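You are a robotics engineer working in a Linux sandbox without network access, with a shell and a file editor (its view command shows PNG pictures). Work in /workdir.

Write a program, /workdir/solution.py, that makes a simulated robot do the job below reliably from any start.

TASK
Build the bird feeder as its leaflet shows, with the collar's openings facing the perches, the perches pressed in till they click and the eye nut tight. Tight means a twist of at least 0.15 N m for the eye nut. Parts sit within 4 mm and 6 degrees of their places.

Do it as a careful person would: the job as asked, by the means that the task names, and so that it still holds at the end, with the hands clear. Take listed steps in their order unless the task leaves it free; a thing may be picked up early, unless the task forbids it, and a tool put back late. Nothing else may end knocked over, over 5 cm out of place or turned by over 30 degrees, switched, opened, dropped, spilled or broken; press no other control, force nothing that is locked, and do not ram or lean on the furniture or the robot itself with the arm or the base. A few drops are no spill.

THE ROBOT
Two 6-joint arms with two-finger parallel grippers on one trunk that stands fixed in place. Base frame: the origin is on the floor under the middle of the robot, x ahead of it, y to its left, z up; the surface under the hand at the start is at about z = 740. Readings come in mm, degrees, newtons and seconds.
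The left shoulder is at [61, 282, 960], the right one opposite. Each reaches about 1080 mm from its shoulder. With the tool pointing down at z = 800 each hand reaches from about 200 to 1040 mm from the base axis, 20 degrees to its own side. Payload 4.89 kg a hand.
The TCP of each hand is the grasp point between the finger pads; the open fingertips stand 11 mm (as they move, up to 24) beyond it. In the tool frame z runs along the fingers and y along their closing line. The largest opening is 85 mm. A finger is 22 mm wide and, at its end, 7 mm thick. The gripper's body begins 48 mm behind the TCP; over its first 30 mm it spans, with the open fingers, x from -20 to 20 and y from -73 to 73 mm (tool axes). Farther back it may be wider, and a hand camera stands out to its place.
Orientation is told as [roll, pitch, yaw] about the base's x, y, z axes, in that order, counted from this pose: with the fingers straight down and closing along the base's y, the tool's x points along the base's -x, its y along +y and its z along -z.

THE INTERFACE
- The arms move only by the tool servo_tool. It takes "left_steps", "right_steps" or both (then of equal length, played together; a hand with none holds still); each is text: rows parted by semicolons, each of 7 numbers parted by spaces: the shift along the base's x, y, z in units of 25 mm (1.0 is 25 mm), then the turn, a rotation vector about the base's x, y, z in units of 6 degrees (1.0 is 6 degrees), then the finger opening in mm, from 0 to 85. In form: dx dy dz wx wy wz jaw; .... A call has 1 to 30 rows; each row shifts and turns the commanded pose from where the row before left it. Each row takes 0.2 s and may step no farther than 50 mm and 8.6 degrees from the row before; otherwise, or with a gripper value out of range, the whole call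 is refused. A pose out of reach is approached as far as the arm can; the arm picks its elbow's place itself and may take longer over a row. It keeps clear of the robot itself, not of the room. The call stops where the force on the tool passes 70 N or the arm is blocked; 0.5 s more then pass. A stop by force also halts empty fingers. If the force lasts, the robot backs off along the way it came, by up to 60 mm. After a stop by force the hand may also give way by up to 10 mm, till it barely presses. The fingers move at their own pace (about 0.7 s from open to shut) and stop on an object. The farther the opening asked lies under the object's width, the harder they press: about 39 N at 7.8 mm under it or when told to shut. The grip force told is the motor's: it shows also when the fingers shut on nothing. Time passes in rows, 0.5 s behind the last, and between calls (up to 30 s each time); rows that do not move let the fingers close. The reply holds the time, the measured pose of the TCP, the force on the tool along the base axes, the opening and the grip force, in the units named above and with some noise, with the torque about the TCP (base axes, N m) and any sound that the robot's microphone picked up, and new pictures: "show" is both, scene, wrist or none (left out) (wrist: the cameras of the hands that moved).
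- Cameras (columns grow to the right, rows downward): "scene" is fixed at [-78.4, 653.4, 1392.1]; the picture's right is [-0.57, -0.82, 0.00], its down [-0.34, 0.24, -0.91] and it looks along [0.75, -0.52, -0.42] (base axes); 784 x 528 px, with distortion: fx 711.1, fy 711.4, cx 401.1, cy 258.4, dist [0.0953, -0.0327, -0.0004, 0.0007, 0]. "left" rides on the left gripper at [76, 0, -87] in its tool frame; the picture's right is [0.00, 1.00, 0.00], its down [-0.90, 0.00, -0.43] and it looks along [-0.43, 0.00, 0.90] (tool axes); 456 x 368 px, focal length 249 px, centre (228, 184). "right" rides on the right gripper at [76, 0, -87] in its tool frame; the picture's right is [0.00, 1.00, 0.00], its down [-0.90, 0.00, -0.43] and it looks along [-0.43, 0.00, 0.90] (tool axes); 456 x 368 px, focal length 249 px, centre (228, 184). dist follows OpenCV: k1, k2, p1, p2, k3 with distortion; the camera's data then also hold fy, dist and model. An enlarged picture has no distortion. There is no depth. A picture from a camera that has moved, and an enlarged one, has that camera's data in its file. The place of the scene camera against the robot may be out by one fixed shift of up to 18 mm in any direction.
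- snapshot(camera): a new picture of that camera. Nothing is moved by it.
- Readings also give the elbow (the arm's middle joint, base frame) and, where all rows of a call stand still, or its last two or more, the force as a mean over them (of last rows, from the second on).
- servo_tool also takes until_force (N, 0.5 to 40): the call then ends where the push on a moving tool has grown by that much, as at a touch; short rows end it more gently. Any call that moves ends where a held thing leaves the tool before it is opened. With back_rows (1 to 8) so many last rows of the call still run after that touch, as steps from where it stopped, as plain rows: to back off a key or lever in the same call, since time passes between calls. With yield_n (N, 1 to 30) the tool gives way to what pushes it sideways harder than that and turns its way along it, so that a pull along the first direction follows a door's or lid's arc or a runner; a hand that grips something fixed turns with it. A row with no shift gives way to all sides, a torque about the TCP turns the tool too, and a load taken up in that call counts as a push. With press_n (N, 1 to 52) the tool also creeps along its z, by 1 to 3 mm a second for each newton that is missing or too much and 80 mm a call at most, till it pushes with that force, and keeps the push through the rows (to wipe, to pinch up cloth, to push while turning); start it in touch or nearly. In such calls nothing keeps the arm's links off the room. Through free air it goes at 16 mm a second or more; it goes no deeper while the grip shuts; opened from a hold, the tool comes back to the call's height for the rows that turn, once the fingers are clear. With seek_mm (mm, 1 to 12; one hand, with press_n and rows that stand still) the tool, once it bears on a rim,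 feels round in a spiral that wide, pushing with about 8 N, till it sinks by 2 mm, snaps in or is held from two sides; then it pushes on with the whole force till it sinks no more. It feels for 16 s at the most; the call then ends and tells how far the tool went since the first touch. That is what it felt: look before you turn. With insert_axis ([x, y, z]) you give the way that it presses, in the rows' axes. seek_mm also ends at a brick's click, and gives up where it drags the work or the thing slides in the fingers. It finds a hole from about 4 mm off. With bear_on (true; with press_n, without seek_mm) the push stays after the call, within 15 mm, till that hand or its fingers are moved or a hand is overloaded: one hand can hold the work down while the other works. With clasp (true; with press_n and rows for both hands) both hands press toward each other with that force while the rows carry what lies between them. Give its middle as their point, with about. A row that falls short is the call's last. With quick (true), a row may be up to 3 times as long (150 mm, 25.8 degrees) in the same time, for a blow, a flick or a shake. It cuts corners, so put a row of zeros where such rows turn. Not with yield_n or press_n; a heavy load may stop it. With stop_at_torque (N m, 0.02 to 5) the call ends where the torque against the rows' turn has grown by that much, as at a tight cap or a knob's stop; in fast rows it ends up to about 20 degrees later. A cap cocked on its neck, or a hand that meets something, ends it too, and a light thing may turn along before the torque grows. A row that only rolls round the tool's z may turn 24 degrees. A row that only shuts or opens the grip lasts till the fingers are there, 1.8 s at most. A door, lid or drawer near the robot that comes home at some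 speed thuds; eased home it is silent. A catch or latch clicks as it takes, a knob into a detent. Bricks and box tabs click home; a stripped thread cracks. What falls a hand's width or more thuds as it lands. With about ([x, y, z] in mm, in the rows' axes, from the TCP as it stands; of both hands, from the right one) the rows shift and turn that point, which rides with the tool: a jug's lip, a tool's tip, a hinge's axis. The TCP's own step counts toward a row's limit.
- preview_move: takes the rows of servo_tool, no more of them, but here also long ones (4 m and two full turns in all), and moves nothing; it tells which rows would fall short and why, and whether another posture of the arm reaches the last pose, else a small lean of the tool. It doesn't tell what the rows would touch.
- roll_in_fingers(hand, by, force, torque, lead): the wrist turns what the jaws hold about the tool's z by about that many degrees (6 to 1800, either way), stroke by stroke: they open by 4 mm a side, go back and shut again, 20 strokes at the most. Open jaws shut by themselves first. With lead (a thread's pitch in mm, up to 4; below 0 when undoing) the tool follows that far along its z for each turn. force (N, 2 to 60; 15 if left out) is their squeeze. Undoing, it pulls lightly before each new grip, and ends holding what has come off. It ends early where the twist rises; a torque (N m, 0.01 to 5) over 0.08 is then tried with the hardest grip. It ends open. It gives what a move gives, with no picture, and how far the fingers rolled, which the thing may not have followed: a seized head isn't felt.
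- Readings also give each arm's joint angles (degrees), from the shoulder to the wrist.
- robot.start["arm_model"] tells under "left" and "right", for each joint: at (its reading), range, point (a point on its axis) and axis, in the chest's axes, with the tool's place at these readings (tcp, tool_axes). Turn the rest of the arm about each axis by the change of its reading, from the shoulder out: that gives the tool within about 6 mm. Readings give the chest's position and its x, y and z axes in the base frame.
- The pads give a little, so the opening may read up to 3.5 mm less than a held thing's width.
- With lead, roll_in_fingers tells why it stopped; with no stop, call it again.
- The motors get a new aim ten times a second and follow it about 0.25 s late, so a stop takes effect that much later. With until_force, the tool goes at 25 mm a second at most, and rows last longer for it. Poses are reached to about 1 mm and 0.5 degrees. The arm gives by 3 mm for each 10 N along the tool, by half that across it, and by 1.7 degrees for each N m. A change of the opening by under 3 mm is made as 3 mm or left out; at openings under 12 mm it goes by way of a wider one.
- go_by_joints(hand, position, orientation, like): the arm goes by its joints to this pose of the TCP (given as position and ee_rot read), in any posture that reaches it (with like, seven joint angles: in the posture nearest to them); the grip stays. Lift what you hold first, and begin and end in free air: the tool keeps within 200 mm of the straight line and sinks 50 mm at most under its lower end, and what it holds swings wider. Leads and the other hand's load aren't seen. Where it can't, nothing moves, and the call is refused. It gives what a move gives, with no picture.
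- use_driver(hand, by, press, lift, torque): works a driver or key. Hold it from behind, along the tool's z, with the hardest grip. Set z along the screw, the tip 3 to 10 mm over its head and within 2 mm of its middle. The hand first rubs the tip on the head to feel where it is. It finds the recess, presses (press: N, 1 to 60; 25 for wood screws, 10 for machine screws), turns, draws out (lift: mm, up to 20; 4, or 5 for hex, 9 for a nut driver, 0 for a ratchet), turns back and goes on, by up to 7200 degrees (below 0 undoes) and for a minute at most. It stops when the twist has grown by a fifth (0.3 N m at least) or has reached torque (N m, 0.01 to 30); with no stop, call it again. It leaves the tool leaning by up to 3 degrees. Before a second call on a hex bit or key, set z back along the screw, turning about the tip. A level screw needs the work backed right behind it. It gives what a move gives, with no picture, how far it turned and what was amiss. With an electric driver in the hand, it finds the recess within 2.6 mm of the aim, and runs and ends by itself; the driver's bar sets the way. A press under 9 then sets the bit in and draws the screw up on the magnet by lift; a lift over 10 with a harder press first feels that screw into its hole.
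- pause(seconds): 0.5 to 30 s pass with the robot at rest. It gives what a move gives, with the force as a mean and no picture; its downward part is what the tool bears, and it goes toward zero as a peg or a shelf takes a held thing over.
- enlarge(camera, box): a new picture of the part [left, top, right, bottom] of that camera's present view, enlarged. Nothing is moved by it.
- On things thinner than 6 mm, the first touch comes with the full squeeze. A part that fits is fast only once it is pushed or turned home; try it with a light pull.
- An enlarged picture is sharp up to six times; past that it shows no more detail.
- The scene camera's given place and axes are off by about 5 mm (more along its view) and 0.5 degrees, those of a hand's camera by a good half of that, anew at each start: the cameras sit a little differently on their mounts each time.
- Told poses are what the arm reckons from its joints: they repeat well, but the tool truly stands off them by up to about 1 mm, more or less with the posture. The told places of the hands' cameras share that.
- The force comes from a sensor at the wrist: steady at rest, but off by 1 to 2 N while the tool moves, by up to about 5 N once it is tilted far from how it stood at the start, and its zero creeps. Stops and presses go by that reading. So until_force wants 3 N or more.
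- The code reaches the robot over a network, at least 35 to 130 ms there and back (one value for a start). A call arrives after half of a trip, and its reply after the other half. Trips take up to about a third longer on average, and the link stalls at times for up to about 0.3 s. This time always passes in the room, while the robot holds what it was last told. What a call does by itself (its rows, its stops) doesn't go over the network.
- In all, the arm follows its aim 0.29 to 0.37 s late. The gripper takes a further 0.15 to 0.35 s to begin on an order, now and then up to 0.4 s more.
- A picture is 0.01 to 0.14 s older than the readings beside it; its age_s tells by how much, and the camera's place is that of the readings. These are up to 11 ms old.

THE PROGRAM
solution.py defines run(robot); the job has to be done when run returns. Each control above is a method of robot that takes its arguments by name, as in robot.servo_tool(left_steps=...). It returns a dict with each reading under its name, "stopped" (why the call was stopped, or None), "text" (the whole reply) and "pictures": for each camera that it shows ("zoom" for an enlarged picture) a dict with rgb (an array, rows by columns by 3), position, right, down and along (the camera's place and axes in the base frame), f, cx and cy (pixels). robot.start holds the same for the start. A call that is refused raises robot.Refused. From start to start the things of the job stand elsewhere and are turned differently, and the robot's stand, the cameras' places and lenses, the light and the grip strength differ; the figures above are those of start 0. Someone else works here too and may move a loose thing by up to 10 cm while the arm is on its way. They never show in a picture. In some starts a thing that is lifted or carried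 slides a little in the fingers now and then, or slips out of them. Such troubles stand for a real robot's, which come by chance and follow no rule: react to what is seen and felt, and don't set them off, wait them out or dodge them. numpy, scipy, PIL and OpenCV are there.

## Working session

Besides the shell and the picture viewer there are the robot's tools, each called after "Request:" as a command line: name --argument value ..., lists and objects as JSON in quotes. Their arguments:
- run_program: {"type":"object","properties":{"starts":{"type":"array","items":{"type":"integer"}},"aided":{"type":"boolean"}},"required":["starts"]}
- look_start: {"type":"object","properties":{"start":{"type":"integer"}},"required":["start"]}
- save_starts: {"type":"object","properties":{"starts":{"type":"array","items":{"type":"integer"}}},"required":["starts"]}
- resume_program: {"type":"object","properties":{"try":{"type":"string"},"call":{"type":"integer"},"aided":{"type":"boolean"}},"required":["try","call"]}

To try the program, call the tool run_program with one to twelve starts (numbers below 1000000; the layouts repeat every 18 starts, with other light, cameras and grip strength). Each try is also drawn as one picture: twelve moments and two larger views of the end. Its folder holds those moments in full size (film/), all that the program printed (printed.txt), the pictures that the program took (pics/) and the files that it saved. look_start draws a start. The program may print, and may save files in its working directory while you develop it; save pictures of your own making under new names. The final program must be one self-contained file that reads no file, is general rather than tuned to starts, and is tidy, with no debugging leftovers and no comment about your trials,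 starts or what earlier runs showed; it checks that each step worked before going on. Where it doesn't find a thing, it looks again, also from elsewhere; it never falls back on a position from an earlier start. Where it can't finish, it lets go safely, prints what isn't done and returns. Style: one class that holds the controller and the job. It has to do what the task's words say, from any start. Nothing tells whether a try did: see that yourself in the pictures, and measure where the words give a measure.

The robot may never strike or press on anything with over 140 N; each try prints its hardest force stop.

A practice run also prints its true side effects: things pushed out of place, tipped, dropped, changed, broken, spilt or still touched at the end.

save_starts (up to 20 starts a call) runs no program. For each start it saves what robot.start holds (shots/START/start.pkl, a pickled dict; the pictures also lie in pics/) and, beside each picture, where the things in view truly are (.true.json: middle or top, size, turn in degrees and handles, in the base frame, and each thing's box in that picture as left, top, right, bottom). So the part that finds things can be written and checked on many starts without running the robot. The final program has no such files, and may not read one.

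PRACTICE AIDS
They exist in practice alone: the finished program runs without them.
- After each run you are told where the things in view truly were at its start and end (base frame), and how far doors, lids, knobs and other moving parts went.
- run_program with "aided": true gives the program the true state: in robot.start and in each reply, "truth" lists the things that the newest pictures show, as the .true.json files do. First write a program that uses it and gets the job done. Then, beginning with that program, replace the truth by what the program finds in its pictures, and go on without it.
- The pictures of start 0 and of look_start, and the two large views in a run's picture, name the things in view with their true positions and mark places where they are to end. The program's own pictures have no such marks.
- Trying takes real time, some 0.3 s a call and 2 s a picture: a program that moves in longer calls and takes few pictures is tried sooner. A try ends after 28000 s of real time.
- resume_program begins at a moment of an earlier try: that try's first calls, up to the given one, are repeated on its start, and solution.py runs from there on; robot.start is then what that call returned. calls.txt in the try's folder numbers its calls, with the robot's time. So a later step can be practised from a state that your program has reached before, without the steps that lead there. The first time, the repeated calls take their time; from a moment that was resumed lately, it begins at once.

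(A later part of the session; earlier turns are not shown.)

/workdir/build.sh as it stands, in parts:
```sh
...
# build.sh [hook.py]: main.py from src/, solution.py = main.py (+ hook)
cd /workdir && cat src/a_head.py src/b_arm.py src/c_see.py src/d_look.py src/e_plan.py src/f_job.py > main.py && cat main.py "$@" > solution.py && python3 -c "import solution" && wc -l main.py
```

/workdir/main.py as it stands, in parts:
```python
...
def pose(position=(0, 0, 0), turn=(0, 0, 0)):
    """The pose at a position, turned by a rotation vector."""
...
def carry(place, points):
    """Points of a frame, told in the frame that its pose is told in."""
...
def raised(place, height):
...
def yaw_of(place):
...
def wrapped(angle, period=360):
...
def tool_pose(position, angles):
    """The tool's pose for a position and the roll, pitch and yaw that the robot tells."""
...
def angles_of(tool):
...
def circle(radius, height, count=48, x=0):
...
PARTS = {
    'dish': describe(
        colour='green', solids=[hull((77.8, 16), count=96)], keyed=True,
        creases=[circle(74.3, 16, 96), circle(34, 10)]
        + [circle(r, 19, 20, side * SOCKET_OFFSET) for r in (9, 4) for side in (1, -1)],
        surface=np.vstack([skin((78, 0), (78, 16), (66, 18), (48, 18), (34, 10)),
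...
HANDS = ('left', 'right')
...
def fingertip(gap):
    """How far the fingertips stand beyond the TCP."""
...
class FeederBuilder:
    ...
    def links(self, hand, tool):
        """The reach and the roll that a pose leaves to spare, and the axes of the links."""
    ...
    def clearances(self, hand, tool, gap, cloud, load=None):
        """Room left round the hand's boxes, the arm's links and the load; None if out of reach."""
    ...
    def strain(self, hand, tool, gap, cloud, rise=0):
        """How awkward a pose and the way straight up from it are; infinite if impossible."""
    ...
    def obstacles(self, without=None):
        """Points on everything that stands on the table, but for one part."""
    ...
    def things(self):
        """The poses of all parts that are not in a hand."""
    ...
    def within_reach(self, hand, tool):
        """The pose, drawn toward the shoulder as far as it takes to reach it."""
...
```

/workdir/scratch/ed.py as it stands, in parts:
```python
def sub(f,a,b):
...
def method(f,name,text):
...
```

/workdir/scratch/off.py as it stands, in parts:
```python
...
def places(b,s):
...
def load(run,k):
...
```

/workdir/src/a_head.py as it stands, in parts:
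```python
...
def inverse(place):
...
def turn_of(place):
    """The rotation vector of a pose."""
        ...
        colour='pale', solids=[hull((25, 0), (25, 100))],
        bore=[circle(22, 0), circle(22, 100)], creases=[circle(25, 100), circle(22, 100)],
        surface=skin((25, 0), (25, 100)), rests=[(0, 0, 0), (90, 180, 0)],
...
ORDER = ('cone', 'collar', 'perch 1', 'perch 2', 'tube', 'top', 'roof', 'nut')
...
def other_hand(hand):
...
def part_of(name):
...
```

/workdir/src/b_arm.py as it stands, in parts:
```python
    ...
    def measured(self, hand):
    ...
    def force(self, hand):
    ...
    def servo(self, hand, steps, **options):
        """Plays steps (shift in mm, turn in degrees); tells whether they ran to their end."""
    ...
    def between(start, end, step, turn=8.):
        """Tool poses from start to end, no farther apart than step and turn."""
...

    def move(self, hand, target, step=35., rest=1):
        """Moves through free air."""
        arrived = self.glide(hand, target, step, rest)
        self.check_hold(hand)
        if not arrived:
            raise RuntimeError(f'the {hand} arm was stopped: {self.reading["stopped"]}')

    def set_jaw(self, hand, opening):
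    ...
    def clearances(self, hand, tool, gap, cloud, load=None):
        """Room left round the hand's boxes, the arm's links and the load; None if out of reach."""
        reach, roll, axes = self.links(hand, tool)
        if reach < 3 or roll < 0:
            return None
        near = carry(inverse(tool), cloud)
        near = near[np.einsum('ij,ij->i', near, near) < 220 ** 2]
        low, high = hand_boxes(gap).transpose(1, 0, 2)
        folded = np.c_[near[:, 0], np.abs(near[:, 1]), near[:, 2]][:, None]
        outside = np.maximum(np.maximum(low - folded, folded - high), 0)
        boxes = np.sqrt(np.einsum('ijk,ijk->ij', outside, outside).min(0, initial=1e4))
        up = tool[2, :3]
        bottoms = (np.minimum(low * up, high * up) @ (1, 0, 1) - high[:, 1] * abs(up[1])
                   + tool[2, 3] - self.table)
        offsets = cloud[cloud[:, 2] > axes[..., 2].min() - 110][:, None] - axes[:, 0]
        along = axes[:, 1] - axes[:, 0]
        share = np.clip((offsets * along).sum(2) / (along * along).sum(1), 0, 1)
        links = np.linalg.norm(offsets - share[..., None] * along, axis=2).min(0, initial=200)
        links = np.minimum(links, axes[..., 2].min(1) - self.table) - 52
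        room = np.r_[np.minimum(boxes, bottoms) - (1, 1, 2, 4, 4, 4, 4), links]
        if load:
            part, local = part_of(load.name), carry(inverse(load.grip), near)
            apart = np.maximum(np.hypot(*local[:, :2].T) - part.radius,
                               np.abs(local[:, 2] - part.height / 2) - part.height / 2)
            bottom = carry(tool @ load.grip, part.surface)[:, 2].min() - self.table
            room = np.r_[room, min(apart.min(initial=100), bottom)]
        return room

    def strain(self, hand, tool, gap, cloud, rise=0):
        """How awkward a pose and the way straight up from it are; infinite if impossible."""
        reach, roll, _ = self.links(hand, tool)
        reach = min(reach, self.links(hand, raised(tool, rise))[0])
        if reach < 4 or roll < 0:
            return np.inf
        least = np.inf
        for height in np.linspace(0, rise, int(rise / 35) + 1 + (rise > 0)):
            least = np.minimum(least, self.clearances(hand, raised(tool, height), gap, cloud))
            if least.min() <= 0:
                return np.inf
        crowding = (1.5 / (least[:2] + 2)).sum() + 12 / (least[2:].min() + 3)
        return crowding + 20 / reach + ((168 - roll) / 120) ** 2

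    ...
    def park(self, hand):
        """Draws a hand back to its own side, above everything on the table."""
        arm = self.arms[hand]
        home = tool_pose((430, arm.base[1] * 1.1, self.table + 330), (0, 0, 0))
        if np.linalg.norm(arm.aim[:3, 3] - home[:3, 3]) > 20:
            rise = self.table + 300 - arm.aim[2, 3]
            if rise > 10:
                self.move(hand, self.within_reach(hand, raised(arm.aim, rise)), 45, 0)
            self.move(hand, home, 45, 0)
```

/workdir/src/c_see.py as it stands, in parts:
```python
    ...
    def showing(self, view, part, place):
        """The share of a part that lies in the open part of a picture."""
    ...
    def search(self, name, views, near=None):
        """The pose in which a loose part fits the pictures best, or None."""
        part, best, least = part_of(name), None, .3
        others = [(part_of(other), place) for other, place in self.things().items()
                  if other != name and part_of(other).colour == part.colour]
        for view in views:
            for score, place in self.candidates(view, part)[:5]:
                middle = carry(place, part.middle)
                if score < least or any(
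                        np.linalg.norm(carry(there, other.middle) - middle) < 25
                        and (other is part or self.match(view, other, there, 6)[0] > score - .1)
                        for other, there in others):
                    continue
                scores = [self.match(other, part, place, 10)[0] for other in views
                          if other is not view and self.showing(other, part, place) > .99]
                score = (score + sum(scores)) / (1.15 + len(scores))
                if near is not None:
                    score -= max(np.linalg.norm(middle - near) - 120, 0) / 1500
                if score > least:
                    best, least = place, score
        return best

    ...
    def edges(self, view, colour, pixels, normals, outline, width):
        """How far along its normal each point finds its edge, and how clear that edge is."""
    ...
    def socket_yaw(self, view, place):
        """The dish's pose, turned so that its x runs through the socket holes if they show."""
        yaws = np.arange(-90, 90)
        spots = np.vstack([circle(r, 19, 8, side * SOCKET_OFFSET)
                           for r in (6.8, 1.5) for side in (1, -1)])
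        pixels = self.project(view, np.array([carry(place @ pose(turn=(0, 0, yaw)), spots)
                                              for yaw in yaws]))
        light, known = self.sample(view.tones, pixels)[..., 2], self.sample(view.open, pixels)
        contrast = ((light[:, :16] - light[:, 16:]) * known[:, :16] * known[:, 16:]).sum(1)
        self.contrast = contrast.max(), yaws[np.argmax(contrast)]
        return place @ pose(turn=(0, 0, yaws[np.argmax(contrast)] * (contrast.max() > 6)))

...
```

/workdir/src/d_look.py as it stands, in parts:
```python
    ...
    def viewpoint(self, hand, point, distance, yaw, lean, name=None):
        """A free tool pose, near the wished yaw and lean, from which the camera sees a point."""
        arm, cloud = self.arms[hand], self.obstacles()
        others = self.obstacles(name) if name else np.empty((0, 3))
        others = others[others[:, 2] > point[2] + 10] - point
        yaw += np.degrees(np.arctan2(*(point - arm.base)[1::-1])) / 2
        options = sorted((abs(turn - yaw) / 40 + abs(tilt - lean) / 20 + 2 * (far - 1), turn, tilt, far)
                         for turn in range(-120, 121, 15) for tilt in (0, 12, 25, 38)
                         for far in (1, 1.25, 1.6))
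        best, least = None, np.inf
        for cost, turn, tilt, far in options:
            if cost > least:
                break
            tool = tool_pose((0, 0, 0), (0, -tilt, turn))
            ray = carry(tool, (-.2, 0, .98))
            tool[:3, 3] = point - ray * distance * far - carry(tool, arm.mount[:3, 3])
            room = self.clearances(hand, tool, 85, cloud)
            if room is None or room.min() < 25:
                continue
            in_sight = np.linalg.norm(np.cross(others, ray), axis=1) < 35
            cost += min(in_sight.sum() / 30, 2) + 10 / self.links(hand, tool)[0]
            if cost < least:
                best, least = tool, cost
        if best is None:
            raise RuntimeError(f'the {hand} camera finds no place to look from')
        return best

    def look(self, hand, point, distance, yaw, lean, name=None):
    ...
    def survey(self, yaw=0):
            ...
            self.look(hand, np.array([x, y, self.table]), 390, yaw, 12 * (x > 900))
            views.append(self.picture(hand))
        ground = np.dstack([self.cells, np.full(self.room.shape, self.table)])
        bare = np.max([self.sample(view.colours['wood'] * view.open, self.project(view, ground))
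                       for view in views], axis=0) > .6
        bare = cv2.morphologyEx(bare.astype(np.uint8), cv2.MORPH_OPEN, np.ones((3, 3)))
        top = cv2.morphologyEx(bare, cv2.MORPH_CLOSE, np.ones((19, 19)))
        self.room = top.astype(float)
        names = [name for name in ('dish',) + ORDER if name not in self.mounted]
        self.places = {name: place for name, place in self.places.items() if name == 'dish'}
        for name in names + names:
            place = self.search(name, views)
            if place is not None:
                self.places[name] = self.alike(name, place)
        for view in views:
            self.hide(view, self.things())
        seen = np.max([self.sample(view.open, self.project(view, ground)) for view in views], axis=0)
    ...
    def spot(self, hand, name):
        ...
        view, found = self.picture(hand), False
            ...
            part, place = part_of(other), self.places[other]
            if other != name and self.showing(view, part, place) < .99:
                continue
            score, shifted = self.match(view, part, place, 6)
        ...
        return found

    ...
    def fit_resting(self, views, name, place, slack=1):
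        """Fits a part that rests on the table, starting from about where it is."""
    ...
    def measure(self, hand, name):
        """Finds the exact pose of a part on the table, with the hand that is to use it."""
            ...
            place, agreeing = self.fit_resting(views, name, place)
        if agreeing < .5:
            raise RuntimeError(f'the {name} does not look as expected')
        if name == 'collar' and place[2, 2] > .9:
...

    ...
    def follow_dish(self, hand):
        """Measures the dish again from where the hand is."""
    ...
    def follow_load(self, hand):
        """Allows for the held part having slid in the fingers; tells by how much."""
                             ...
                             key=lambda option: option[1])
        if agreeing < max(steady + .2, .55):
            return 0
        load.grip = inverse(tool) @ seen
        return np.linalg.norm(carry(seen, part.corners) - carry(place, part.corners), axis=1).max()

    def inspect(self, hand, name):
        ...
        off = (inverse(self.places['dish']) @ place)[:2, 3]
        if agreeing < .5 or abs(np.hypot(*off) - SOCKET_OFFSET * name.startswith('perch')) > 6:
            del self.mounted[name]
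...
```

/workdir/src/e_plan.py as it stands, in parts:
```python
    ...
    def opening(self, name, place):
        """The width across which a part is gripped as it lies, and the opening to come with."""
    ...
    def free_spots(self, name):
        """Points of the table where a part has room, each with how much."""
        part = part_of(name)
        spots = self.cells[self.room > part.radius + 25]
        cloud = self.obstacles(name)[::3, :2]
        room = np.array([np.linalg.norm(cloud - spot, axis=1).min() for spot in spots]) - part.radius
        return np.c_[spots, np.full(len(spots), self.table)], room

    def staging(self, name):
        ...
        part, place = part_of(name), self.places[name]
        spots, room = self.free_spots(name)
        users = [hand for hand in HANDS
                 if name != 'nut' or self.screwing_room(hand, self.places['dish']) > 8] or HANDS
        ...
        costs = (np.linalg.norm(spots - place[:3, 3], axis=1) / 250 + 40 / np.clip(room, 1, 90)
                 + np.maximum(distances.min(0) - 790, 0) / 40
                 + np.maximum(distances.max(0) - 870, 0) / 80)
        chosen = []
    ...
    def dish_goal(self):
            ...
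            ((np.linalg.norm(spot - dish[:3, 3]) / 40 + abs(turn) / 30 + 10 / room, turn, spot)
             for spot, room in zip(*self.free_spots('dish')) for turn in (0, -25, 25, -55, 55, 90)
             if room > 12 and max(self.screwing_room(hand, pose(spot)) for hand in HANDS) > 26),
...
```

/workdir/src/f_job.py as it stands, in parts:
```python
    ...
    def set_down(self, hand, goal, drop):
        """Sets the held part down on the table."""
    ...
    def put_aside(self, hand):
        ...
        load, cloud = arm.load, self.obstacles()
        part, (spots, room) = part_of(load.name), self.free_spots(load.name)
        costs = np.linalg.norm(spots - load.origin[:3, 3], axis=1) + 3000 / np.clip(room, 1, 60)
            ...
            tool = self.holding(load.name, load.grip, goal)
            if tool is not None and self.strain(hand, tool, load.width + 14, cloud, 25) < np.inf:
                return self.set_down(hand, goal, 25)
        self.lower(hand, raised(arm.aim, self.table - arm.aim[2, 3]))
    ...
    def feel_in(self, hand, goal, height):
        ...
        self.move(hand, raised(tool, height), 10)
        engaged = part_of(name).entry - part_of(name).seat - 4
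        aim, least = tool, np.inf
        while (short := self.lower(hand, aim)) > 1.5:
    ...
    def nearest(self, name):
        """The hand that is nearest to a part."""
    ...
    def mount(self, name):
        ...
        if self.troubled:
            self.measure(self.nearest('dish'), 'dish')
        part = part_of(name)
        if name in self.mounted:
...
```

View /workdir/scratch/a.png

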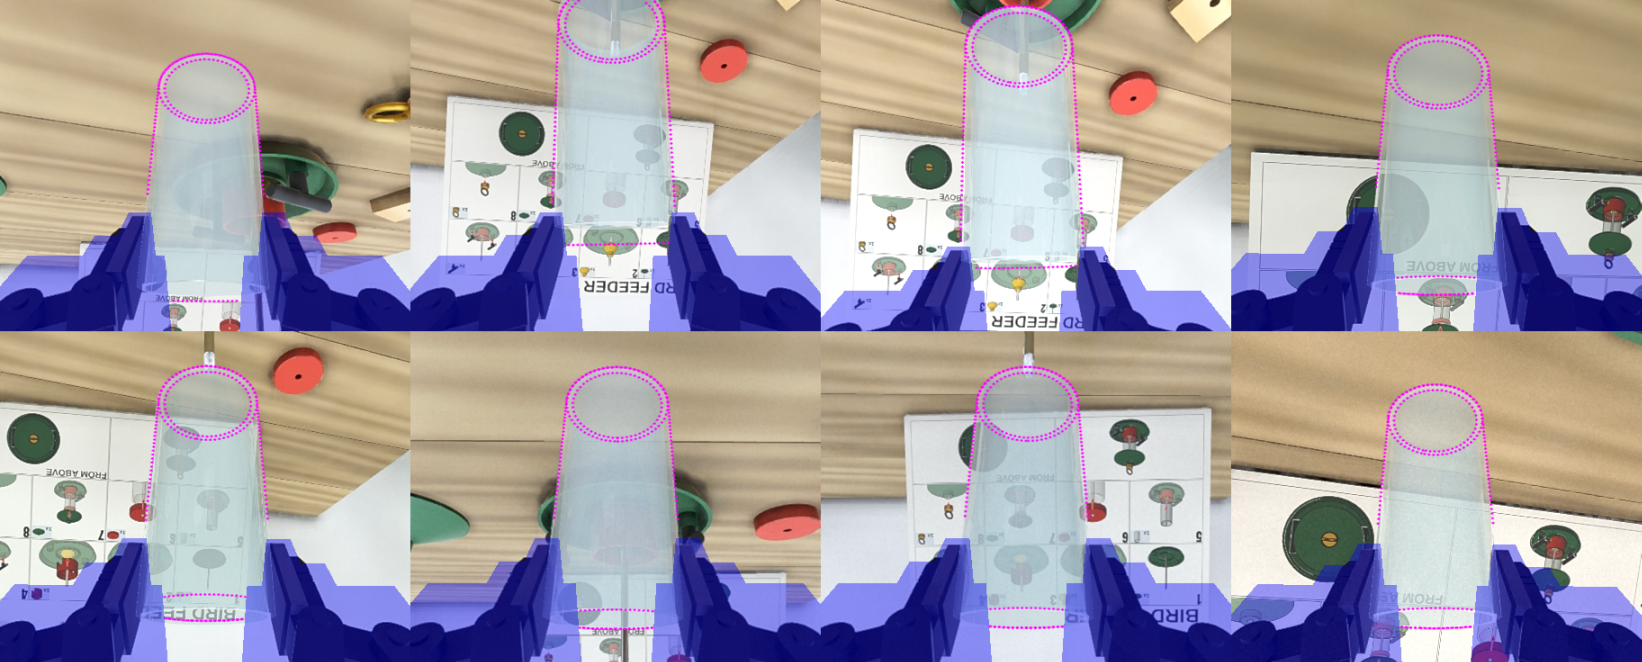

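```bash
cd /workdir/scratch; cat > t_tube2.py <<'E'
from off import *
import os,main
L=[]
for run in sorted(glob.glob('/workdir/runs/01[89]*')):
    r=os.path.basename(run); prev=None
    for f in sorted(glob.glob(run+'/v*.pkl')):
        d=pickle.load(open(f,'rb')); k=int(f[-7:-4]); l=d['arms'][d['hand']]['load']
        if 'follow_load' in d['stack'] and l.name=='tube':
            if not prev: L+= [(r,k-2,'m'),(r,k-1,'m')]
            prev=1; L.append((r,k,'h'))
L.append(('019_start0',68,'h'))
for cr in ([circle(25,100),circle(22,100)],[circle(25,100),circle(22,0)],[circle(25,100),circle(25,0)],[circle(25,100),circle(22,100),circle(22,0)],[circle(22,100),circle(25,0)]):
    PARTS['tube'].creases=cr; M=[];H=[]
    for r,k,w in L:
        b,v,d=load(r,k)
        if w=='m':
            P,ag=b.fit_resting([v],'tube',b.places['tube']); T=[t for t in d['truth'] if 'seed tube' in t['name']][0]
            M.append('%.2f'%ag+('!' if np.linalg.norm(carry(P,(0,0,50))-T['centre'])>2.5 else '')); continue
        b.picture=lambda *a:v; b.measured=lambda h:v.tool
        A=[]; f0=b.fit
        def fit(*a,**k):
            o=f0(*a,**k); A.append(o); return o
        b.fit=fit
        s=b.follow_load(v.hand); P,ag=max(A,key=lambda o:o[1]); T=[t for t in d['truth'] if 'seed tube' in t['name']][0]
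        H.append('%.2f/%.2f'%(A[0][1],ag)+('!' if np.linalg.norm(carry(P,(0,0,50))-T['centre'])>5 else ''))
    print([(c[0,0],c[0,2]) for c in cr]); print(' M',*M); print(' H',*H)
E
python3 t_tube2.py | sed 's/np.float64//g'
```

```text
[((25.0), (100.0)), ((22.0), (100.0))]
 M 0.77 0.60 0.85 0.82 0.72 0.69 0.85 0.77 0.87 0.40 0.89 0.57 0.87 0.64
 H 0.77/0.77 0.56/0.67! 0.74/0.86 0.52/0.57! 0.84/0.84 0.69/0.71 0.63/0.86 0.49/0.57! 0.60/0.67 0.71/0.72 0.69/0.71 0.69/0.70 0.60/0.62 0.65/0.67 0.37/0.64
[((25.0), (100.0)), ((22.0), (0.0))]
 M 0.65 0.55 0.78 0.65 0.56 0.63 0.72 0.61 0.69 0.42 0.70 0.48 0.69 0.57
 H 0.68/0.73 0.51/0.57 0.60/0.60 0.48/0.48 0.78/0.78 0.64/0.64 0.55/0.63 0.23/0.42 0.60/0.61 0.63/0.63 0.62/0.62 0.62/0.64 0.55/0.56 0.63/0.64 0.22/0.50
[((25.0), (100.0)), ((25.0), (0.0))]
 M 0.66 0.59 0.78 0.68 0.59 0.67 0.74 0.63 0.72 0.46 0.73 0.52 0.70 0.59
 H 0.73/0.78 0.55/0.61 0.71/0.75 0.55/0.55 0.78/0.78 0.68/0.68 0.64/0.73 0.22/0.42 0.64/0.66 0.68/0.68 0.69/0.69 0.65/0.69 0.62/0.63 0.66/0.66 0.22/0.60
[((25.0), (100.0)), ((22.0), (100.0)), ((22.0), (0.0))]
 M 0.65 0.51 0.76 0.69 0.61 0.61 0.73 0.65 0.74 0.35 0.76 0.49 0.74 0.55
 H 0.67/0.72 0.50/0.55 0.58/0.59 0.44/0.45 0.77/0.77 0.62/0.64 0.52/0.63 0.35/0.42 0.55/0.61 0.60/0.64 0.59/0.61 0.60/0.63 0.52/0.53 0.60/0.61 0.26/0.50
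[((22.0), (100.0)), ((25.0), (0.0))]
 M 0.58 0.56 0.71 0.72 0.62 0.65 0.70 0.65 0.69 0.43 0.71 0.56 0.67 0.55
 H 0.74/0.76 0.56/0.62 0.70/0.75 0.54/0.55 0.77/0.77 0.68/0.69 0.65/0.75 0.26/0.42 0.63/0.69 0.63/0.71 0.69/0.69 0.63/0.70 0.63/0.64 0.66/0.66 0.21/0.60
```

```bash
cd /workdir/scratch; grep -E 'no free|at call' ../runs/019_start16/printed.txt | head -3; cat > t_tr.py <<'E'
from off import *
b,v,d=load('019_start16',67); b.block=d['block']; b.clutter=d['clutter']
name='perch 2'; place=b.things()[name]; print(b.places['dish'][:3,3],place[:3,3])
bar, cloud = carry(place, (0, 0, 36)), b.obstacles(name)
options = []
for hand, turn, lean in itertools.product(HANDS, (90, -90), (8, 18, 30, 38)):
    for side in (1, -1):
        tool = tool_pose(bar, (0, -side * lean, wrapped(yaw_of(place) + turn)))
        tool = tool @ pose((-10 * side, 0, -fingertip(0)))
        options.append((b.strain(hand, tool, 0, cloud, 20) + lean / 20, hand, tool))
options.sort(key=lambda o:o[0])
for c,hand,tool in options[:3]:
    if c==np.inf: break
    print(c,hand,tool[:3,3],angles_of(tool),'aim',b.arms[hand].aim[:3,3],angles_of(b.arms[hand].aim))
    for h in (13,50,100,150,200,250):
        t=b.within_reach(hand,raised(tool,h)); print(h,t[:3,3],b.links(hand,t)[:2],b.clearances(hand,t,0,b.obstacles()))
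E
python3 t_tr.py
```

```text
Trouble: the right hand finds no free way.
   at call 296 picture 68 ['mount', 'click_home', 'travel']
Trouble: the right hand finds no free way.
[852.38 -90.31 740.47] [ 905.77 -113.36  751.13]
4.625412833644138 right [ 903.18 -119.61  812.02] [   0.    38.  -112.6] aim [ 893.74 -156.22  924.06] [ -0. -25.  75.]
13 [ 903.18 -119.61  825.02] (np.float64(120.53624595168719), np.float64(47.74940400892788)) [ 11.64  25.66  25.3   13.32  36.26  14.96  37.87 148.   148.   137.78  79.45]
50 [ 903.18 -119.61  862.02] (np.float64(118.24046451774473), np.float64(47.74940400892788)) [ 46.13  39.12  25.15  13.21  56.31  50.59  54.94 148.   148.   148.    95.55]
100 [ 903.18 -119.61  912.02] (np.float64(112.05766152647755), np.float64(47.74940400892788)) [ 46.11  39.11  28.38  39.76  94.93  95.41  91.57 148.   148.   148.   148.  ]
150 [ 903.18 -119.61  962.02] (np.float64(102.42123910154021), np.float64(47.74940400892788)) [ 49.47  52.83  57.25  79.22  96.    96.    96.   148.   148.   148.   148.  ]
200 [ 903.18 -119.61 1012.02] (np.float64(89.46842566341627), np.float64(47.74940400892788)) [ 81.77  91.86  98.    96.    96.    96.    96.   148.   148.   148.   148.  ]
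250 [ 903.18 -119.61 1062.02] (np.float64(73.37250974093138), np.float64(47.74940400892788)) [ 99.  99.  98.  96.  96.  96.  96. 148. 148. 148. 148.]
4.792048890742492 right [ 904.53 -116.36  812.72] [   0.    30.  -112.6] aim [ 893.74 -156.22  924.06] [ -0. -25.  75.]
13 [ 904.53 -116.36  825.72] (np.float64(102.49653431744991), np.float64(47.836358041702454)) [ 11.74  27.73  25.13   3.25  22.96  30.41  35.51 148.   139.65 124.64  66.48]
50 [ 904.53 -116.36  862.72] (np.float64(98.94421819257707), np.float64(47.836358041702454)) [ 46.13  39.12  25.12   2.81  50.43  65.53  50.43 148.   148.   148.    87.9 ]
100 [ 904.53 -116.36  912.72] (np.float64(91.16857714276648), np.float64(47.836358041702454)) [ 46.11  39.11  27.33  37.56  92.76  92.07  90.41 148.   148.   148.   148.  ]
150 [ 904.53 -116.36  962.72] (np.float64(80.0748448140564), np.float64(47.836358041702454)) [ 49.51  53.48  58.63  80.87  96.    96.    96.   148.   148.   148.   148.  ]
200 [ 904.53 -116.36 1012.72] (np.float64(65.81002193821598), np.float64(47.836358041702454)) [ 81.87  93.29  98.    96.    96.    96.    96.   148.   148.   148.   148.  ]
250 [ 904.53 -116.36 1062.72] (np.float64(48.55069404719484), np.float64(47.836358041702454)) [ 99.  99.  98.  96.  96.  96.  96. 148. 148. 148. 148.]
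5.364197099787191 right [ 904.53 -116.36  812.72] [  0.  -30.   67.4] aim [ 893.74 -156.22  924.06] [ -0. -25.  75.]
13 [ 904.53 -116.36  825.72] (np.float64(102.49653431745003), np.float64(104.71626707308562)) [ 11.74  27.73  25.13   3.25  22.96  31.73   5.74 148.   139.65 124.64  66.48]
50 [ 904.53 -116.36  862.72] (np.float64(98.94421819257707), np.float64(104.71626707308562)) [ 46.13  39.12  25.12   2.81  50.43  48.26  41.31 148.   148.   148.    87.9 ]
100 [ 904.53 -116.36  912.72] (np.float64(91.1685771427666), np.float64(104.71626707308562)) [ 46.11  39.11  27.33  37.56  92.76  89.1   91.13 148.   148.   148.   148.  ]
150 [ 904.53 -116.36  962.72] (np.float64(80.07484481405652), np.float64(104.71626707308562)) [ 49.51  53.48  58.63  80.87  96.    96.    96.   148.   148.   148.   148.  ]
200 [ 904.53 -116.36 1012.72] (np.float64(65.81002193821598), np.float64(104.71626707308562)) [ 81.87  93.29  98.    96.    96.    96.    96.   148.   148.   148.   148.  ]
250 [ 904.53 -116.36 1062.72] (np.float64(48.55069404719484), np.float64(104.71626707308562)) [ 99.  99.  98.  96.  96.  96.  96. 148. 148. 148. 148.]
```

```bash
cd /workdir/scratch && cat > e2.py <<'E'
from ed import *
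sub('src/a_head.py','creases=[circle(25, 100), circle(22, 100)]','creases=[circle(25, 100), circle(25, 0)]')
sub('src/c_see.py','''        self.contrast = contrast.max(), yaws[np.argmax(contrast)]
''','')
sub('src/c_see.py','contrast.max() > 6','contrast.max() > 7')
sub('src/c_see.py','''np.linalg.norm(carry(there, other.middle) - middle) < 25''','''np.linalg.norm(carry(there, other.middle) - middle) < max(25, .8 * part.radius)''')
sub('src/d_look.py','''        if agreeing < max(steady + .2, .55):
            return 0
''','''        if agreeing < max(steady + .2, .5):
            if steady < .3:
                raise RuntimeError(f'the {load.name} is not where it should be in the fingers')
            return 0
''')
method('src/b_arm.py','glide','''
    def glide(self, hand, target, step=35., rest=0, via=(), **options):
        """Moves the tool to a pose in straight lines; tells whether it got there without a stop."""
        arm = self.arms[hand]
        path = [arm.aim]
        for stop in (*via, target):
            path += self.between(path[-1], stop, step, 8.3)[1:]
        steps = [np.r_[after[:3, 3] - before[:3, 3], turn_of(after @ inverse(before))]
                 for before, after in zip(path, path[1:])]
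        if not self.servo(hand, steps + [np.zeros(6)] * rest, **options):
            return False
        arm.aim, reached = target.copy(), self.measured(hand)
        if np.linalg.norm(self.force(hand)) < 3:
            if np.linalg.norm(reached[:3, 3] - target[:3, 3]) > 1.2:
                arm.aim[:3, 3] = reached[:3, 3]
            if np.linalg.norm(turn_of(reached @ inverse(target))) > 1.2:
                arm.aim[:3, :3] = reached[:3, :3]
        return True
''')
sub('src/b_arm.py','''    def move(self, hand, target, step=35., rest=1):
        """Moves through free air."""
        arrived = self.glide(hand, target, step, rest)''','''    def move(self, hand, target, step=35., rest=1, via=()):
        """Moves through free air."""
        arrived = self.glide(hand, target, step, rest, via)''')
sub('src/b_arm.py','''        """Room left round the hand's boxes, the arm's links and the load; None if out of reach."""
        reach, roll, axes = self.links(hand, tool)
        if reach < 3 or roll < 0:
            return None
''','''        """The room that is left round the hand's boxes, the arm's links and the load."""
        axes = self.links(hand, tool)[2]
''')
method('src/b_arm.py','travel','''
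    def route(self, hand, start, end, step):
        """Tool poses from start to end, straight but for where that is out of reach."""
        return [self.within_reach(hand, tool) for tool in self.between(start, end, step)]

    def travel(self, hand, target, opening=None):
        """Takes a hand up, over everything in its way, and down to a pose with a new opening."""
        arm = self.arms[hand]
        self.park(other_hand(hand))
        cloud, gap = self.obstacles(), self.gap(hand) if opening is None else opening
        step, margins = (25, (20, 12, 6)) if arm.load else (35, (35, 20, 10))

        def clear(start, end, gap, margin, load=None):
            return all(self.clearances(hand, tool, gap, cloud, load).min() > margin
                       for tool in self.route(hand, start, end, step))

        lowest, widest = min(arm.aim[2, 3], target[2, 3]), max(gap, self.gap(hand))
        for margin, level in itertools.product(margins, lowest + np.arange(0, 350, 25)):
            first, second = (raised(end, max(level - end[2, 3], 0)) for end in (arm.aim, target))
            if clear(first, second, widest, margin, arm.load) and clear(second, target, gap, -1):
                break
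        else:
            raise RuntimeError(f'the {hand} hand finds no free way')
        for start, end in ((arm.aim, first), (first, second), (second, target)):
            if end is second and opening is not None:
                arm.jaw = opening
            if end is target and opening is not None and abs(self.gap(hand) - opening) > 4:
                self.set_jaw(hand, opening)
            if np.abs(end - start).max() > .01:
                path = self.route(hand, start, end, step)
                self.move(hand, path[-1], step + 8, 1, path[1:-1])
''')
sub('src/b_arm.py','''                self.move(hand, self.within_reach(hand, raised(arm.aim, rise)), 45, 0)
''','''                path = self.route(hand, arm.aim, raised(arm.aim, rise), 40)
                self.move(hand, path[-1], 48, 0, path[1:-1])
''')
sub('src/b_arm.py','''            self.move(hand, home, 45, 0)
''','''            self.move(hand, home, 48, 0, self.route(hand, arm.aim, home, 40)[1:-1])
''')
sub('src/d_look.py','''            room = self.clearances(hand, tool, 85, cloud)
            if room is None or room.min() < 25:
                continue
''','''            reach, roll, _ = self.links(hand, tool)
            if reach < 4 or roll < 0 or self.clearances(hand, tool, 85, cloud).min() < 25:
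                continue
''')
sub('src/d_look.py','10 / self.links(hand, tool)[0]','10 / reach')
sub('src/d_look.py','''        names = [name for name in ('dish',) + ORDER if name not in self.mounted]
''','''        names = ['dish'] * (not self.mounted) + [name for name in ORDER if name not in self.mounted]
''')
sub('src/d_look.py','''            if other != name and self.showing(view, part, place) < .99:
''','''            covered = other == 'dish' and 'tube' in self.mounted
            if other != name and (covered or self.showing(view, part, place) < .99):
''')
sub('src/d_look.py','''        if agreeing < .5:
            raise RuntimeError(f'the {name} does not look as expected')''','''        if agreeing < .45:
            raise RuntimeError(f'the {name} does not look as expected')''')
sub('src/d_look.py','if agreeing < .5 or abs(np.hypot','if agreeing < .4 or abs(np.hypot')
sub('src/f_job.py','''            self.measure(self.nearest('dish'), 'dish')
''','''            hand = self.nearest('dish')
            self.look(hand, self.places['dish'][:3, 3], 300, 0, 25 + 13 * ('top' in self.mounted))
            self.follow_dish(hand)
''')
sub('src/f_job.py','''        engaged = part_of(name).entry - part_of(name).seat - 4
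''','''        engaged = 8 if name == 'tube' else part_of(name).entry - part_of(name).seat - 4
''')
sub('src/f_job.py','''self.strain(hand, tool, load.width + 14, cloud, 25) < np.inf:
                return self.set_down(hand, goal, 25)''','''self.strain(hand, tool, load.width + 14, cloud, 40) < np.inf:
                return self.set_down(hand, goal, 40)''')
sub('src/e_plan.py','''        """Points of the table where a part has room, each with how much."""
        part = part_of(name)
        spots = self.cells[self.room > part.radius + 25]
        cloud = self.obstacles(name)[::3, :2]
        room = np.array([np.linalg.norm(cloud - spot, axis=1).min() for spot in spots]) - part.radius
        return np.c_[spots, np.full(len(spots), self.table)], room
''','''        """Points of the table for a part, each with its room and its distance from the edges."""
        part = part_of(name)
        free = self.room > part.radius + 25
        spots, cloud = self.cells[free], self.obstacles(name)[::3, :2]
        room = np.array([np.linalg.norm(cloud - spot, axis=1).min() for spot in spots]) - part.radius
        return np.c_[spots, np.full(len(spots), self.table)], room, self.room[free]
''')
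sub('src/e_plan.py','''        spots, room = self.free_spots(name)
''','''        spots, room, inside = self.free_spots(name)
''')
sub('src/e_plan.py','''                 + np.maximum(distances.min(0) - 790, 0) / 40
''','''                 + np.maximum(140 - inside, 0) / 45 + np.maximum(distances.min(0) - 790, 0) / 40
''')
sub('src/e_plan.py','''for spot, room in zip(*self.free_spots('dish')) for turn''','''for spot, room, _ in zip(*self.free_spots('dish')) for turn''')
sub('src/f_job.py','(spots, room) = part_of','(spots, room, _) = part_of')
E
python3 e2.py; cd .. && ./build.sh dev/hook.py; cd scratch; (python3 t_plan.py 0 1 2 3 4 5 6 7 8 > /tmp/p1.txt & python3 t_plan.py 9 10 11 12 13 14 15 16 17 > /tmp/p2.txt; wait); cat /tmp/p1.txt /tmp/p2.txt | cut -c1-200
```

```text
1539 main.py
0 18s DISH d24 t0 ok1 nut:Sr[4.6 p(151,-20)]d206>Sr[4.8 p(0,36)]d22>r[2.1 p(29,0)]
1 3s perch 2:l[5.4 p(-75,37)] nut:Sr[4.2 p(72,36)]d144>r[1.1 p(0,0)]
2 5s DISH d13 t0 ok1 nut:Sr[4.8 p(-81,-44)]d55>r[1.9 p(59,0)]
3 6s DISH d58 t0 ok1 nut:Sr[4.1 p(3,36)]d109>r[1.5 p(29,0)]
4 5s DISH d23 t0 ok1 nut:Sr[4.9 p(53,36)]d16>r[1.6 p(29,0)]
5 3s nut:Sr[4.9 p(-74,-43)]d16>r[2.1 p(59,0)]
6 5s DISH d31 t0 ok1 nut:Sl[6.9 p(18,-44)]d121>r[2.1 p(59,0)]
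7 5s DISH d37 t0 ok1 collar:l[5.6 p(-75,43)] perch 2:l[5.4 p(-57,38)] nut:Sr[5.3 p(-104,-43)]d123>r[2.1 p(59,0)]
8 14s DISH d38 t0 ok1 nut:Sr[7.8 p(22,35)]d309>r[2.9 p(59,0)]
9 6s DISH d64 t0 ok1 nut:Sr[5.0 p(75,36)]d362>r[1.6 p(29,0)]
10 3s nut:Sr[4.3 p(53,35)]d277>r[1.3 p(29,0)]
11 7s DISH d23 t25 ok1 nut:Sl[4.8 p(-3,36)]d73>r[1.9 p(-29,0)]
12 3s nut:Sl[4.5 p(9,36)]d29>r[1.5 p(-29,0)]
13 7s DISH d34 t-25 ok1 nut:Sl[4.8 p(21,35)]d88>r[1.9 p(-29,0)]
14 5s DISH d65 t0 ok1 nut:Sr[4.8 p(-1,36)]d278>l[2.1 p(29,0)]
15 3s nut:Sr[5.2 p(106,-44)]d94>r[1.5 p(-29,0)]
16 6s DISH d15 t25 ok1 perch 2:l[5.5 p(-108,38)] nut:Sl[5.9 p(97,-43)]d330>r[1.9 p(59,0)]
17 2s nut:Sl[4.6 p(12,-44)]d79>r[1.4 p(59,0)]
```

Request:
run_program --starts '[20,21,22,23,24,25,26,27,28,29,34,35]' --aided true

```text
start 20: the program ran to its end; ended at 985 s after 534 calls; force stops 0; side effects: none; picture: runs/020_start20/film.png
truly, at the start (base frame, mm): feeder dish middle [856.0, -78.0, 829.0], turned -50.0 degrees; seed cone middle [798.0, 95.0, 754.0], turned 32.0 degrees; port collar middle [688.0, 24.0, 760.0], turned -164.0 degrees; seed tube middle [1022.0, -116.0, 790.0], turned -91.0 degrees; tube top middle [995.0, 106.0, 747.0], turned -87.0 degrees; rain roof middle [834.0, -386.0, 758.0], turned 74.0 degrees; perch middle [760.0, 221.0, 764.0], turned -37.0 degrees; perch middle [816.0, 180.0, 764.0], turned -37.0 degrees; eye nut middle [714.0, -221.0, 749.0], turned 8.0 degrees; perch block middle [788.0, 200.0, 748.0], turned -127.0 degrees
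truly, at the end (base frame, mm): feeder dish middle [850.0, -89.0, 829.0], turned -50.0 degrees; seed cone middle [850.0, -89.0, 760.0], turned 19.0 degrees; port collar middle [850.0, -89.0, 766.0], turned 131.0 degrees; seed tube middle [850.0, -89.0, 824.0], turned -95.0 degrees; tube top middle [850.0, -89.0, 873.0], turned -87.0 degrees; rain roof middle [850.0, -89.0, 889.0], turned 68.0 degrees; perch middle [813.0, -45.0, 768.0], turned -50.0 degrees; perch middle [888.0, -134.0, 768.0], turned -49.0 degrees; eye nut middle [851.0, -89.0, 929.0], turned 29.0 degrees
                                                                                                                                                                                                                                                                                                                                                                                                                                                                                                                                                                                                                                                                                                                                                                                                                                                                                                                                                                                                                                                                                                                                                                                                                                                                                                                                                                                                                                                                                                                                                                                                                                                                                                                                                                                                                                                                                        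                                                                                                                                                                                                                                                                                                                                                                                                                                                                                                                                                                                                                                                                                                          .

start 21: the program ran to its end; ended at 814 s after 437 calls; force stops 0; side effects: none; picture: runs/020_start21/film.png
truly, at the start (base frame, mm): feeder dish middle [881.0, -103.0, 829.0], turned 121.0 degrees; seed cone middle [825.0, 60.0, 754.0], turned 33.0 degrees; port collar middle [697.0, 136.0, 760.0], turned 61.0 degrees; seed tube middle [723.0, -45.0, 790.0], turned 155.0 degrees; tube top middle [968.0, 101.0, 747.0], turned 4.0 degrees; rain roof middle [764.0, -335.0, 758.0], turned -61.0 degrees; perch middle [799.0, 154.0, 764.0], turned -6.0 degrees; perch middle [868.0, 147.0, 764.0], turned -6.0 degrees; eye nut middle [667.0, -203.0, 748.0], turned -87.0 degrees; perch block middle [833.0, 150.0, 748.0], turned -96.0 degrees
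truly, at the end (base frame, mm): feeder dish middle [879.0, -170.0, 829.0], turned 116.0 degrees; seed cone middle [879.0, -170.0, 760.0], turned 28.0 degrees; port collar middle [879.0, -170.0, 766.0], turned 115.0 degrees; seed tube middle [880.0, -170.0, 824.0], turned 150.0 degrees; tube top middle [879.0, -170.0, 873.0], turned -2.0 degrees; rain roof middle [879.0, -171.0, 889.0], turned -74.0 degrees; perch middle [854.0, -118.0, 768.0], turned -64.0 degrees; perch middle [904.0, -222.0, 768.0], turned -66.0 degrees; eye nut middle [878.0, -170.0, 929.0], turned 177.0 degrees
                                                                                                                                                                                                                                                                                                                                                                                                                                                                                                                                                                                                                                                                                                                                                                                                                                                                                                                                                                                                                                                                                                                                                                                                                                                                                                                                                                                                                                                                                                                                                                                                                                                                                                                                                                                                                                                                               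                                                                                                                                                                                                                                                                                                                                                                                                                                                                                                                                                                                                                                                                                                                   .

start 22: the program ran to its end; ended at 797 s after 429 calls; force stops 0; side effects: none; picture: runs/020_start22/film.png
truly, at the start (base frame, mm): feeder dish middle [882.0, -114.0, 829.0], turned 22.0 degrees; seed cone middle [778.0, 136.0, 754.0], turned -111.0 degrees; port collar middle [697.0, 26.0, 760.0], turned -103.0 degrees; seed tube middle [949.0, -299.0, 790.0], turned 164.0 degrees; tube top middle [692.0, 161.0, 747.0], turned 22.0 degrees; rain roof middle [780.0, -494.0, 758.0], turned 12.0 degrees; perch middle [795.0, 48.0, 764.0], turned 5.0 degrees; perch middle [865.0, 54.0, 764.0], turned 5.0 degrees; eye nut middle [768.0, -283.0, 749.0], turned -37.0 degrees
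truly, at the end (base frame, mm): feeder dish middle [859.0, -121.0, 829.0], turned 22.0 degrees; seed cone middle [860.0, -121.0, 760.0], turned -111.0 degrees; port collar middle [860.0, -121.0, 766.0], turned -160.0 degrees; seed tube middle [860.0, -121.0, 824.0], turned 164.0 degrees; rain roof middle [860.0, -121.0, 889.0], turned 12.0 degrees; perch middle [913.0, -99.0, 768.0], turned 22.0 degrees; perch middle [805.0, -143.0, 768.0], turned 21.0 degrees; eye nut middle [859.0, -121.0, 929.0], turned -154.0 degrees
                                                                                                                                                                                                                                                                                                                                                                                                                                                                                                                                                                                                                                                                                                                                                                                                                                                                                                                                                                                                                                                                                                                                                                                                                                                                                                                                                                                                                                                                                                                                                                                                                                                                                                                                                                                                                                                                                                                                             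                                                                                                                                                                                                                                                                                                                                                                                                                                                                                                                                                                                                                                                     .

start 23: the program ran to its end; ended at 452 s after 297 calls; force stops 0; side effects: none; picture: runs/020_start23/film.png
truly, at the start (base frame, mm): feeder dish middle [855.0, -90.0, 829.0], turned -90.0 degrees; seed cone middle [697.0, 37.0, 754.0], turned -18.0 degrees; port collar middle [884.0, 96.0, 760.0], turned 22.0 degrees; seed tube middle [989.0, -202.0, 790.0], turned -135.0 degrees; tube top middle [979.0, 88.0, 747.0], turned -77.0 degrees; rain roof middle [887.0, -343.0, 758.0], turned 43.0 degrees; perch middle [857.0, 195.0, 764.0], turned 8.0 degrees; perch middle [926.0, 204.0, 764.0], turned 8.0 degrees; eye nut middle [769.0, -251.0, 749.0], turned 15.0 degrees; fountain top middle [775.0, -635.0, 750.0], turned 0.0 degrees; perch block middle [891.0, 199.0, 748.0], turned -82.0 degrees
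truly, at the end (base frame, mm): feeder dish middle [855.0, -90.0, 829.0], turned -90.0 degrees; seed cone middle [854.0, -90.0, 760.0], turned -10.0 degrees; port collar middle [855.0, -90.0, 766.0], turned 90.0 degrees; seed tube middle [989.0, -202.0, 790.0], turned -135.0 degrees; tube top middle [979.0, 88.0, 747.0], turned -77.0 degrees; rain roof middle [887.0, -343.0, 758.0], turned 43.0 degrees; perch middle [854.0, -32.0, 768.0], turned 90.0 degrees; perch middle [855.0, -148.0, 768.0], turned 91.0 degrees; eye nut middle [769.0, -251.0, 749.0], turned 15.0 degrees
                                                                                                                                                                                                                                                                                                                                                                                                                                                                                                                                                                                                                                                                                                                                                                                                                                                                                                                                                                                                                                                                                                                                                                                                                                                                                                                                                                                                                                                                                                                                                                                                                                                                                                                                                                                                                                                                                       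                                                                                                                                                                                                                                                                                                                                                                                                                                                                                                                                                                                                                                                                                                           .

start 24: the program ran to its end; ended at 771 s after 373 calls; force stops 0; side effects: none; picture: runs/020_start24/film.png
truly, at the start (base frame, mm): feeder dish middle [890.0, -116.0, 829.0], turned -102.0 degrees; seed cone middle [753.0, -166.0, 754.0], turned 139.0 degrees; port collar middle [721.0, -48.0, 760.0], turned -110.0 degrees; seed tube middle [874.0, -269.0, 790.0], turned -96.0 degrees; tube top middle [650.0, 52.0, 747.0], turned -56.0 degrees; rain roof middle [740.0, -367.0, 758.0], turned -101.0 degrees; perch middle [727.0, 151.0, 764.0], turned 16.0 degrees; perch middle [794.0, 171.0, 764.0], turned 16.0 degrees; eye nut middle [737.0, 66.0, 749.0], turned 108.0 degrees; perch block middle [760.0, 161.0, 748.0], turned -74.0 degrees
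truly, at the end (base frame, mm): feeder dish middle [872.0, -449.0, 829.0], turned -100.0 degrees; seed cone middle [871.0, -448.0, 760.0], turned 140.0 degrees; port collar middle [871.0, -448.0, 766.0], turned -100.0 degrees; seed tube middle [871.0, -448.0, 824.0], turned -93.0 degrees; rain roof middle [870.0, -449.0, 889.0], turned -99.0 degrees; perch middle [882.0, -392.0, 768.0], turned -99.0 degrees; perch middle [861.0, -506.0, 768.0], turned -100.0 degrees; eye nut middle [872.0, -449.0, 929.0], turned 17.0 degrees
                                                                                                                                                                                                                                                                                                                                                                                                                                                                                                                                                                                                                                                                                                                                                                                                                                                                                                                                                                                                                                                                                                                                                                                                                                                                                                                                                                                                                                                                                                                                                                                                                                                                                                                                                                                                                                                                                                                                         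                                                                                                                                                                                                                                                                                                                                                                                                                                                                                                                                                                                                                                                         .

start 25: the program ran to its end; ended at 731 s after 376 calls; force stops 0; side effects: none; picture: runs/020_start25/film.png
truly, at the start (base frame, mm): feeder dish middle [916.0, -180.0, 829.0], turned 163.0 degrees; seed cone middle [692.0, -47.0, 754.0], turned 120.0 degrees; port collar middle [1006.0, 104.0, 760.0], turned 155.0 degrees; seed tube middle [754.0, -145.0, 790.0], turned 5.0 degrees; tube top middle [698.0, 101.0, 747.0], turned -105.0 degrees; rain roof middle [785.0, -375.0, 758.0], turned 60.0 degrees; perch middle [793.0, 22.0, 764.0], turned 33.0 degrees; perch middle [852.0, 59.0, 764.0], turned 33.0 degrees; eye nut middle [928.0, -349.0, 749.0], turned -14.0 degrees; perch block middle [822.0, 41.0, 748.0], turned -57.0 degrees
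truly, at the end (base frame, mm): feeder dish middle [882.0, -180.0, 829.0], turned -109.0 degrees; seed cone middle [881.0, -179.0, 760.0], turned 133.0 degrees; port collar middle [881.0, -179.0, 766.0], turned 71.0 degrees; seed tube middle [881.0, -179.0, 824.0], turned 3.0 degrees; rain roof middle [881.0, -179.0, 889.0], turned 66.0 degrees; perch middle [900.0, -125.0, 768.0], turned 72.0 degrees; perch middle [863.0, -235.0, 768.0], turned 71.0 degrees; eye nut middle [882.0, -180.0, 929.0], turned 9.0 degrees
                                                                                                                                                                                                                                                                                                                                                                                                                                                                                                                                                                                                                                                                                                                                                                                                                                                                                                                                                                                                                                                                                                                                                                                                                                                                                                                                                                                                                                                                                                                                                                                                                                                                                                                                                                                                                                                                                                                                                  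                                                                                                                                                                                                                                                                                                                                                                                                                                                                                                                                                                                                                                                .

start 26: the program ran to its end; ended at 737 s after 460 calls; force stops 0; side effects: none; picture: runs/020_start26/film.png
truly, at the start (base frame, mm): feeder dish middle [832.0, -51.0, 829.0], turned -77.0 degrees; seed cone middle [908.0, 111.0, 754.0], turned 141.0 degrees; port collar middle [876.0, -207.0, 760.0], turned -17.0 degrees; seed tube middle [968.0, -255.0, 790.0], turned 66.0 degrees; tube top middle [678.0, -117.0, 747.0], turned -46.0 degrees; rain roof middle [774.0, -330.0, 758.0], turned -100.0 degrees; perch middle [769.0, 203.0, 764.0], turned 34.0 degrees; perch middle [827.0, 242.0, 764.0], turned 34.0 degrees; eye nut middle [994.0, -71.0, 749.0], turned -68.0 degrees; perch block middle [798.0, 222.0, 748.0], turned -56.0 degrees
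truly, at the end (base frame, mm): feeder dish middle [794.0, -81.0, 829.0], turned -77.0 degrees; seed cone middle [795.0, -81.0, 760.0], turned 138.0 degrees; port collar middle [795.0, -82.0, 766.0], turned -80.0 degrees; seed tube middle [794.0, -82.0, 824.0], turned 66.0 degrees; rain roof middle [795.0, -82.0, 889.0], turned -101.0 degrees; perch middle [807.0, -138.0, 768.0], turned 103.0 degrees; perch middle [782.0, -25.0, 768.0], turned 103.0 degrees; eye nut middle [994.0, -71.0, 749.0], turned -68.0 degrees
                                                                                                                                                                                                                                                                                                                                                                                                                                                                                                                                                                                                                                                                                                                                                                                                                                                                                                                                                                                                                                                                                                                                                                                                                                                                                                                                                                                                                                                                                                                                                                                                                                                                                                                                                                                                                                                                                                                                                  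                                                                                                                                                                                                                                                                                                                                                                                                                                                                                                                                                                                                                                                .

start 27: the program ran to its end; ended at 764 s after 403 calls; force stops 0; side effects: none; picture: runs/020_start27/film.png
truly, at the start (base frame, mm): feeder dish middle [907.0, -77.0, 829.0], turned -89.0 degrees; seed cone middle [787.0, 319.0, 754.0], turned -29.0 degrees; port collar middle [891.0, 78.0, 760.0], turned -42.0 degrees; seed tube middle [928.0, -249.0, 790.0], turned 24.0 degrees; tube top middle [729.0, -52.0, 747.0], turned -69.0 degrees; rain roof middle [749.0, -275.0, 758.0], turned -9.0 degrees; perch middle [712.0, 168.0, 764.0], turned 3.0 degrees; perch middle [782.0, 172.0, 764.0], turned 3.0 degrees; eye nut middle [801.0, 79.0, 749.0], turned -15.0 degrees; perch block middle [747.0, 170.0, 748.0], turned -87.0 degrees
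truly, at the end (base frame, mm): feeder dish middle [861.0, -116.0, 829.0], turned -89.0 degrees; seed cone middle [861.0, -115.0, 760.0], turned -29.0 degrees; port collar middle [861.0, -115.0, 766.0], turned -88.0 degrees; seed tube middle [861.0, -114.0, 824.0], turned 25.0 degrees; tube top middle [861.0, -115.0, 873.0], turned -68.0 degrees; rain roof middle [861.0, -116.0, 889.0], turned -8.0 degrees; perch middle [863.0, -174.0, 768.0], turned -89.0 degrees; perch middle [860.0, -58.0, 768.0], turned -88.0 degrees; eye nut middle [862.0, -116.0, 929.0], turned -29.0 degrees
                                                                                                                                                                                                                                                                                                                                                                                                                                                                                                                                                                                                                                                                                                                                                                                                                                                                                                                                                                                                                                                                                                                                                                                                                                                                                                                                                                                                                                                                                                                                                                                                                                                                                                                                                                                                                                                                                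                                                                                                                                                                                                                                                                                                                                                                                                                                                                                                                                                                                                                                                                                                                  .

start 28: the program ran to its end; ended at 770 s after 393 calls; force stops 0; side effects: none; picture: runs/020_start28/film.png
truly, at the start (base frame, mm): feeder dish middle [825.0, -85.0, 829.0], turned 2.0 degrees; seed cone middle [818.0, 37.0, 754.0], turned 92.0 degrees; port collar middle [730.0, -223.0, 760.0], turned -97.0 degrees; seed tube middle [968.0, -251.0, 790.0], turned -159.0 degrees; tube top middle [942.0, 56.0, 747.0], turned -176.0 degrees; rain roof middle [780.0, -372.0, 758.0], turned 90.0 degrees; perch middle [745.0, 172.0, 764.0], turned 15.0 degrees; perch middle [813.0, 190.0, 764.0], turned 15.0 degrees; eye nut middle [659.0, 0.0, 749.0], turned -36.0 degrees; perch block middle [779.0, 181.0, 748.0], turned -75.0 degrees
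truly, at the end (base frame, mm): feeder dish middle [826.0, -83.0, 829.0], turned 2.0 degrees; port collar middle [826.0, -83.0, 766.0], turned -179.0 degrees; seed tube middle [826.0, -83.0, 824.0], turned -160.0 degrees; tube top middle [826.0, -83.0, 873.0], turned -177.0 degrees; rain roof middle [827.0, -83.0, 889.0], turned 89.0 degrees; perch middle [768.0, -85.0, 768.0], turned 2.0 degrees; perch middle [884.0, -82.0, 768.0], turned 1.0 degrees; eye nut middle [826.0, -83.0, 929.0], turned -163.0 degrees
                                                                                                                                                                                                                                                                                                                                                                                                                                                                                                                                                                                                                                                                                                                                                                                                                                                                                                                                                                                                                                                                                                                                                                                                                                                                                                                                                                                                                                                                                                                                                                                                                                                                                                                                                                                                                                                                                                                                                       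                                                                                                                                                                                                                                                                                                                                                                                                                                                                                                                                                                                                                                           .

start 29: the program ran to its end; ended at 739 s after 385 calls; force stops 0; side effects: none; picture: runs/020_start29/film.png
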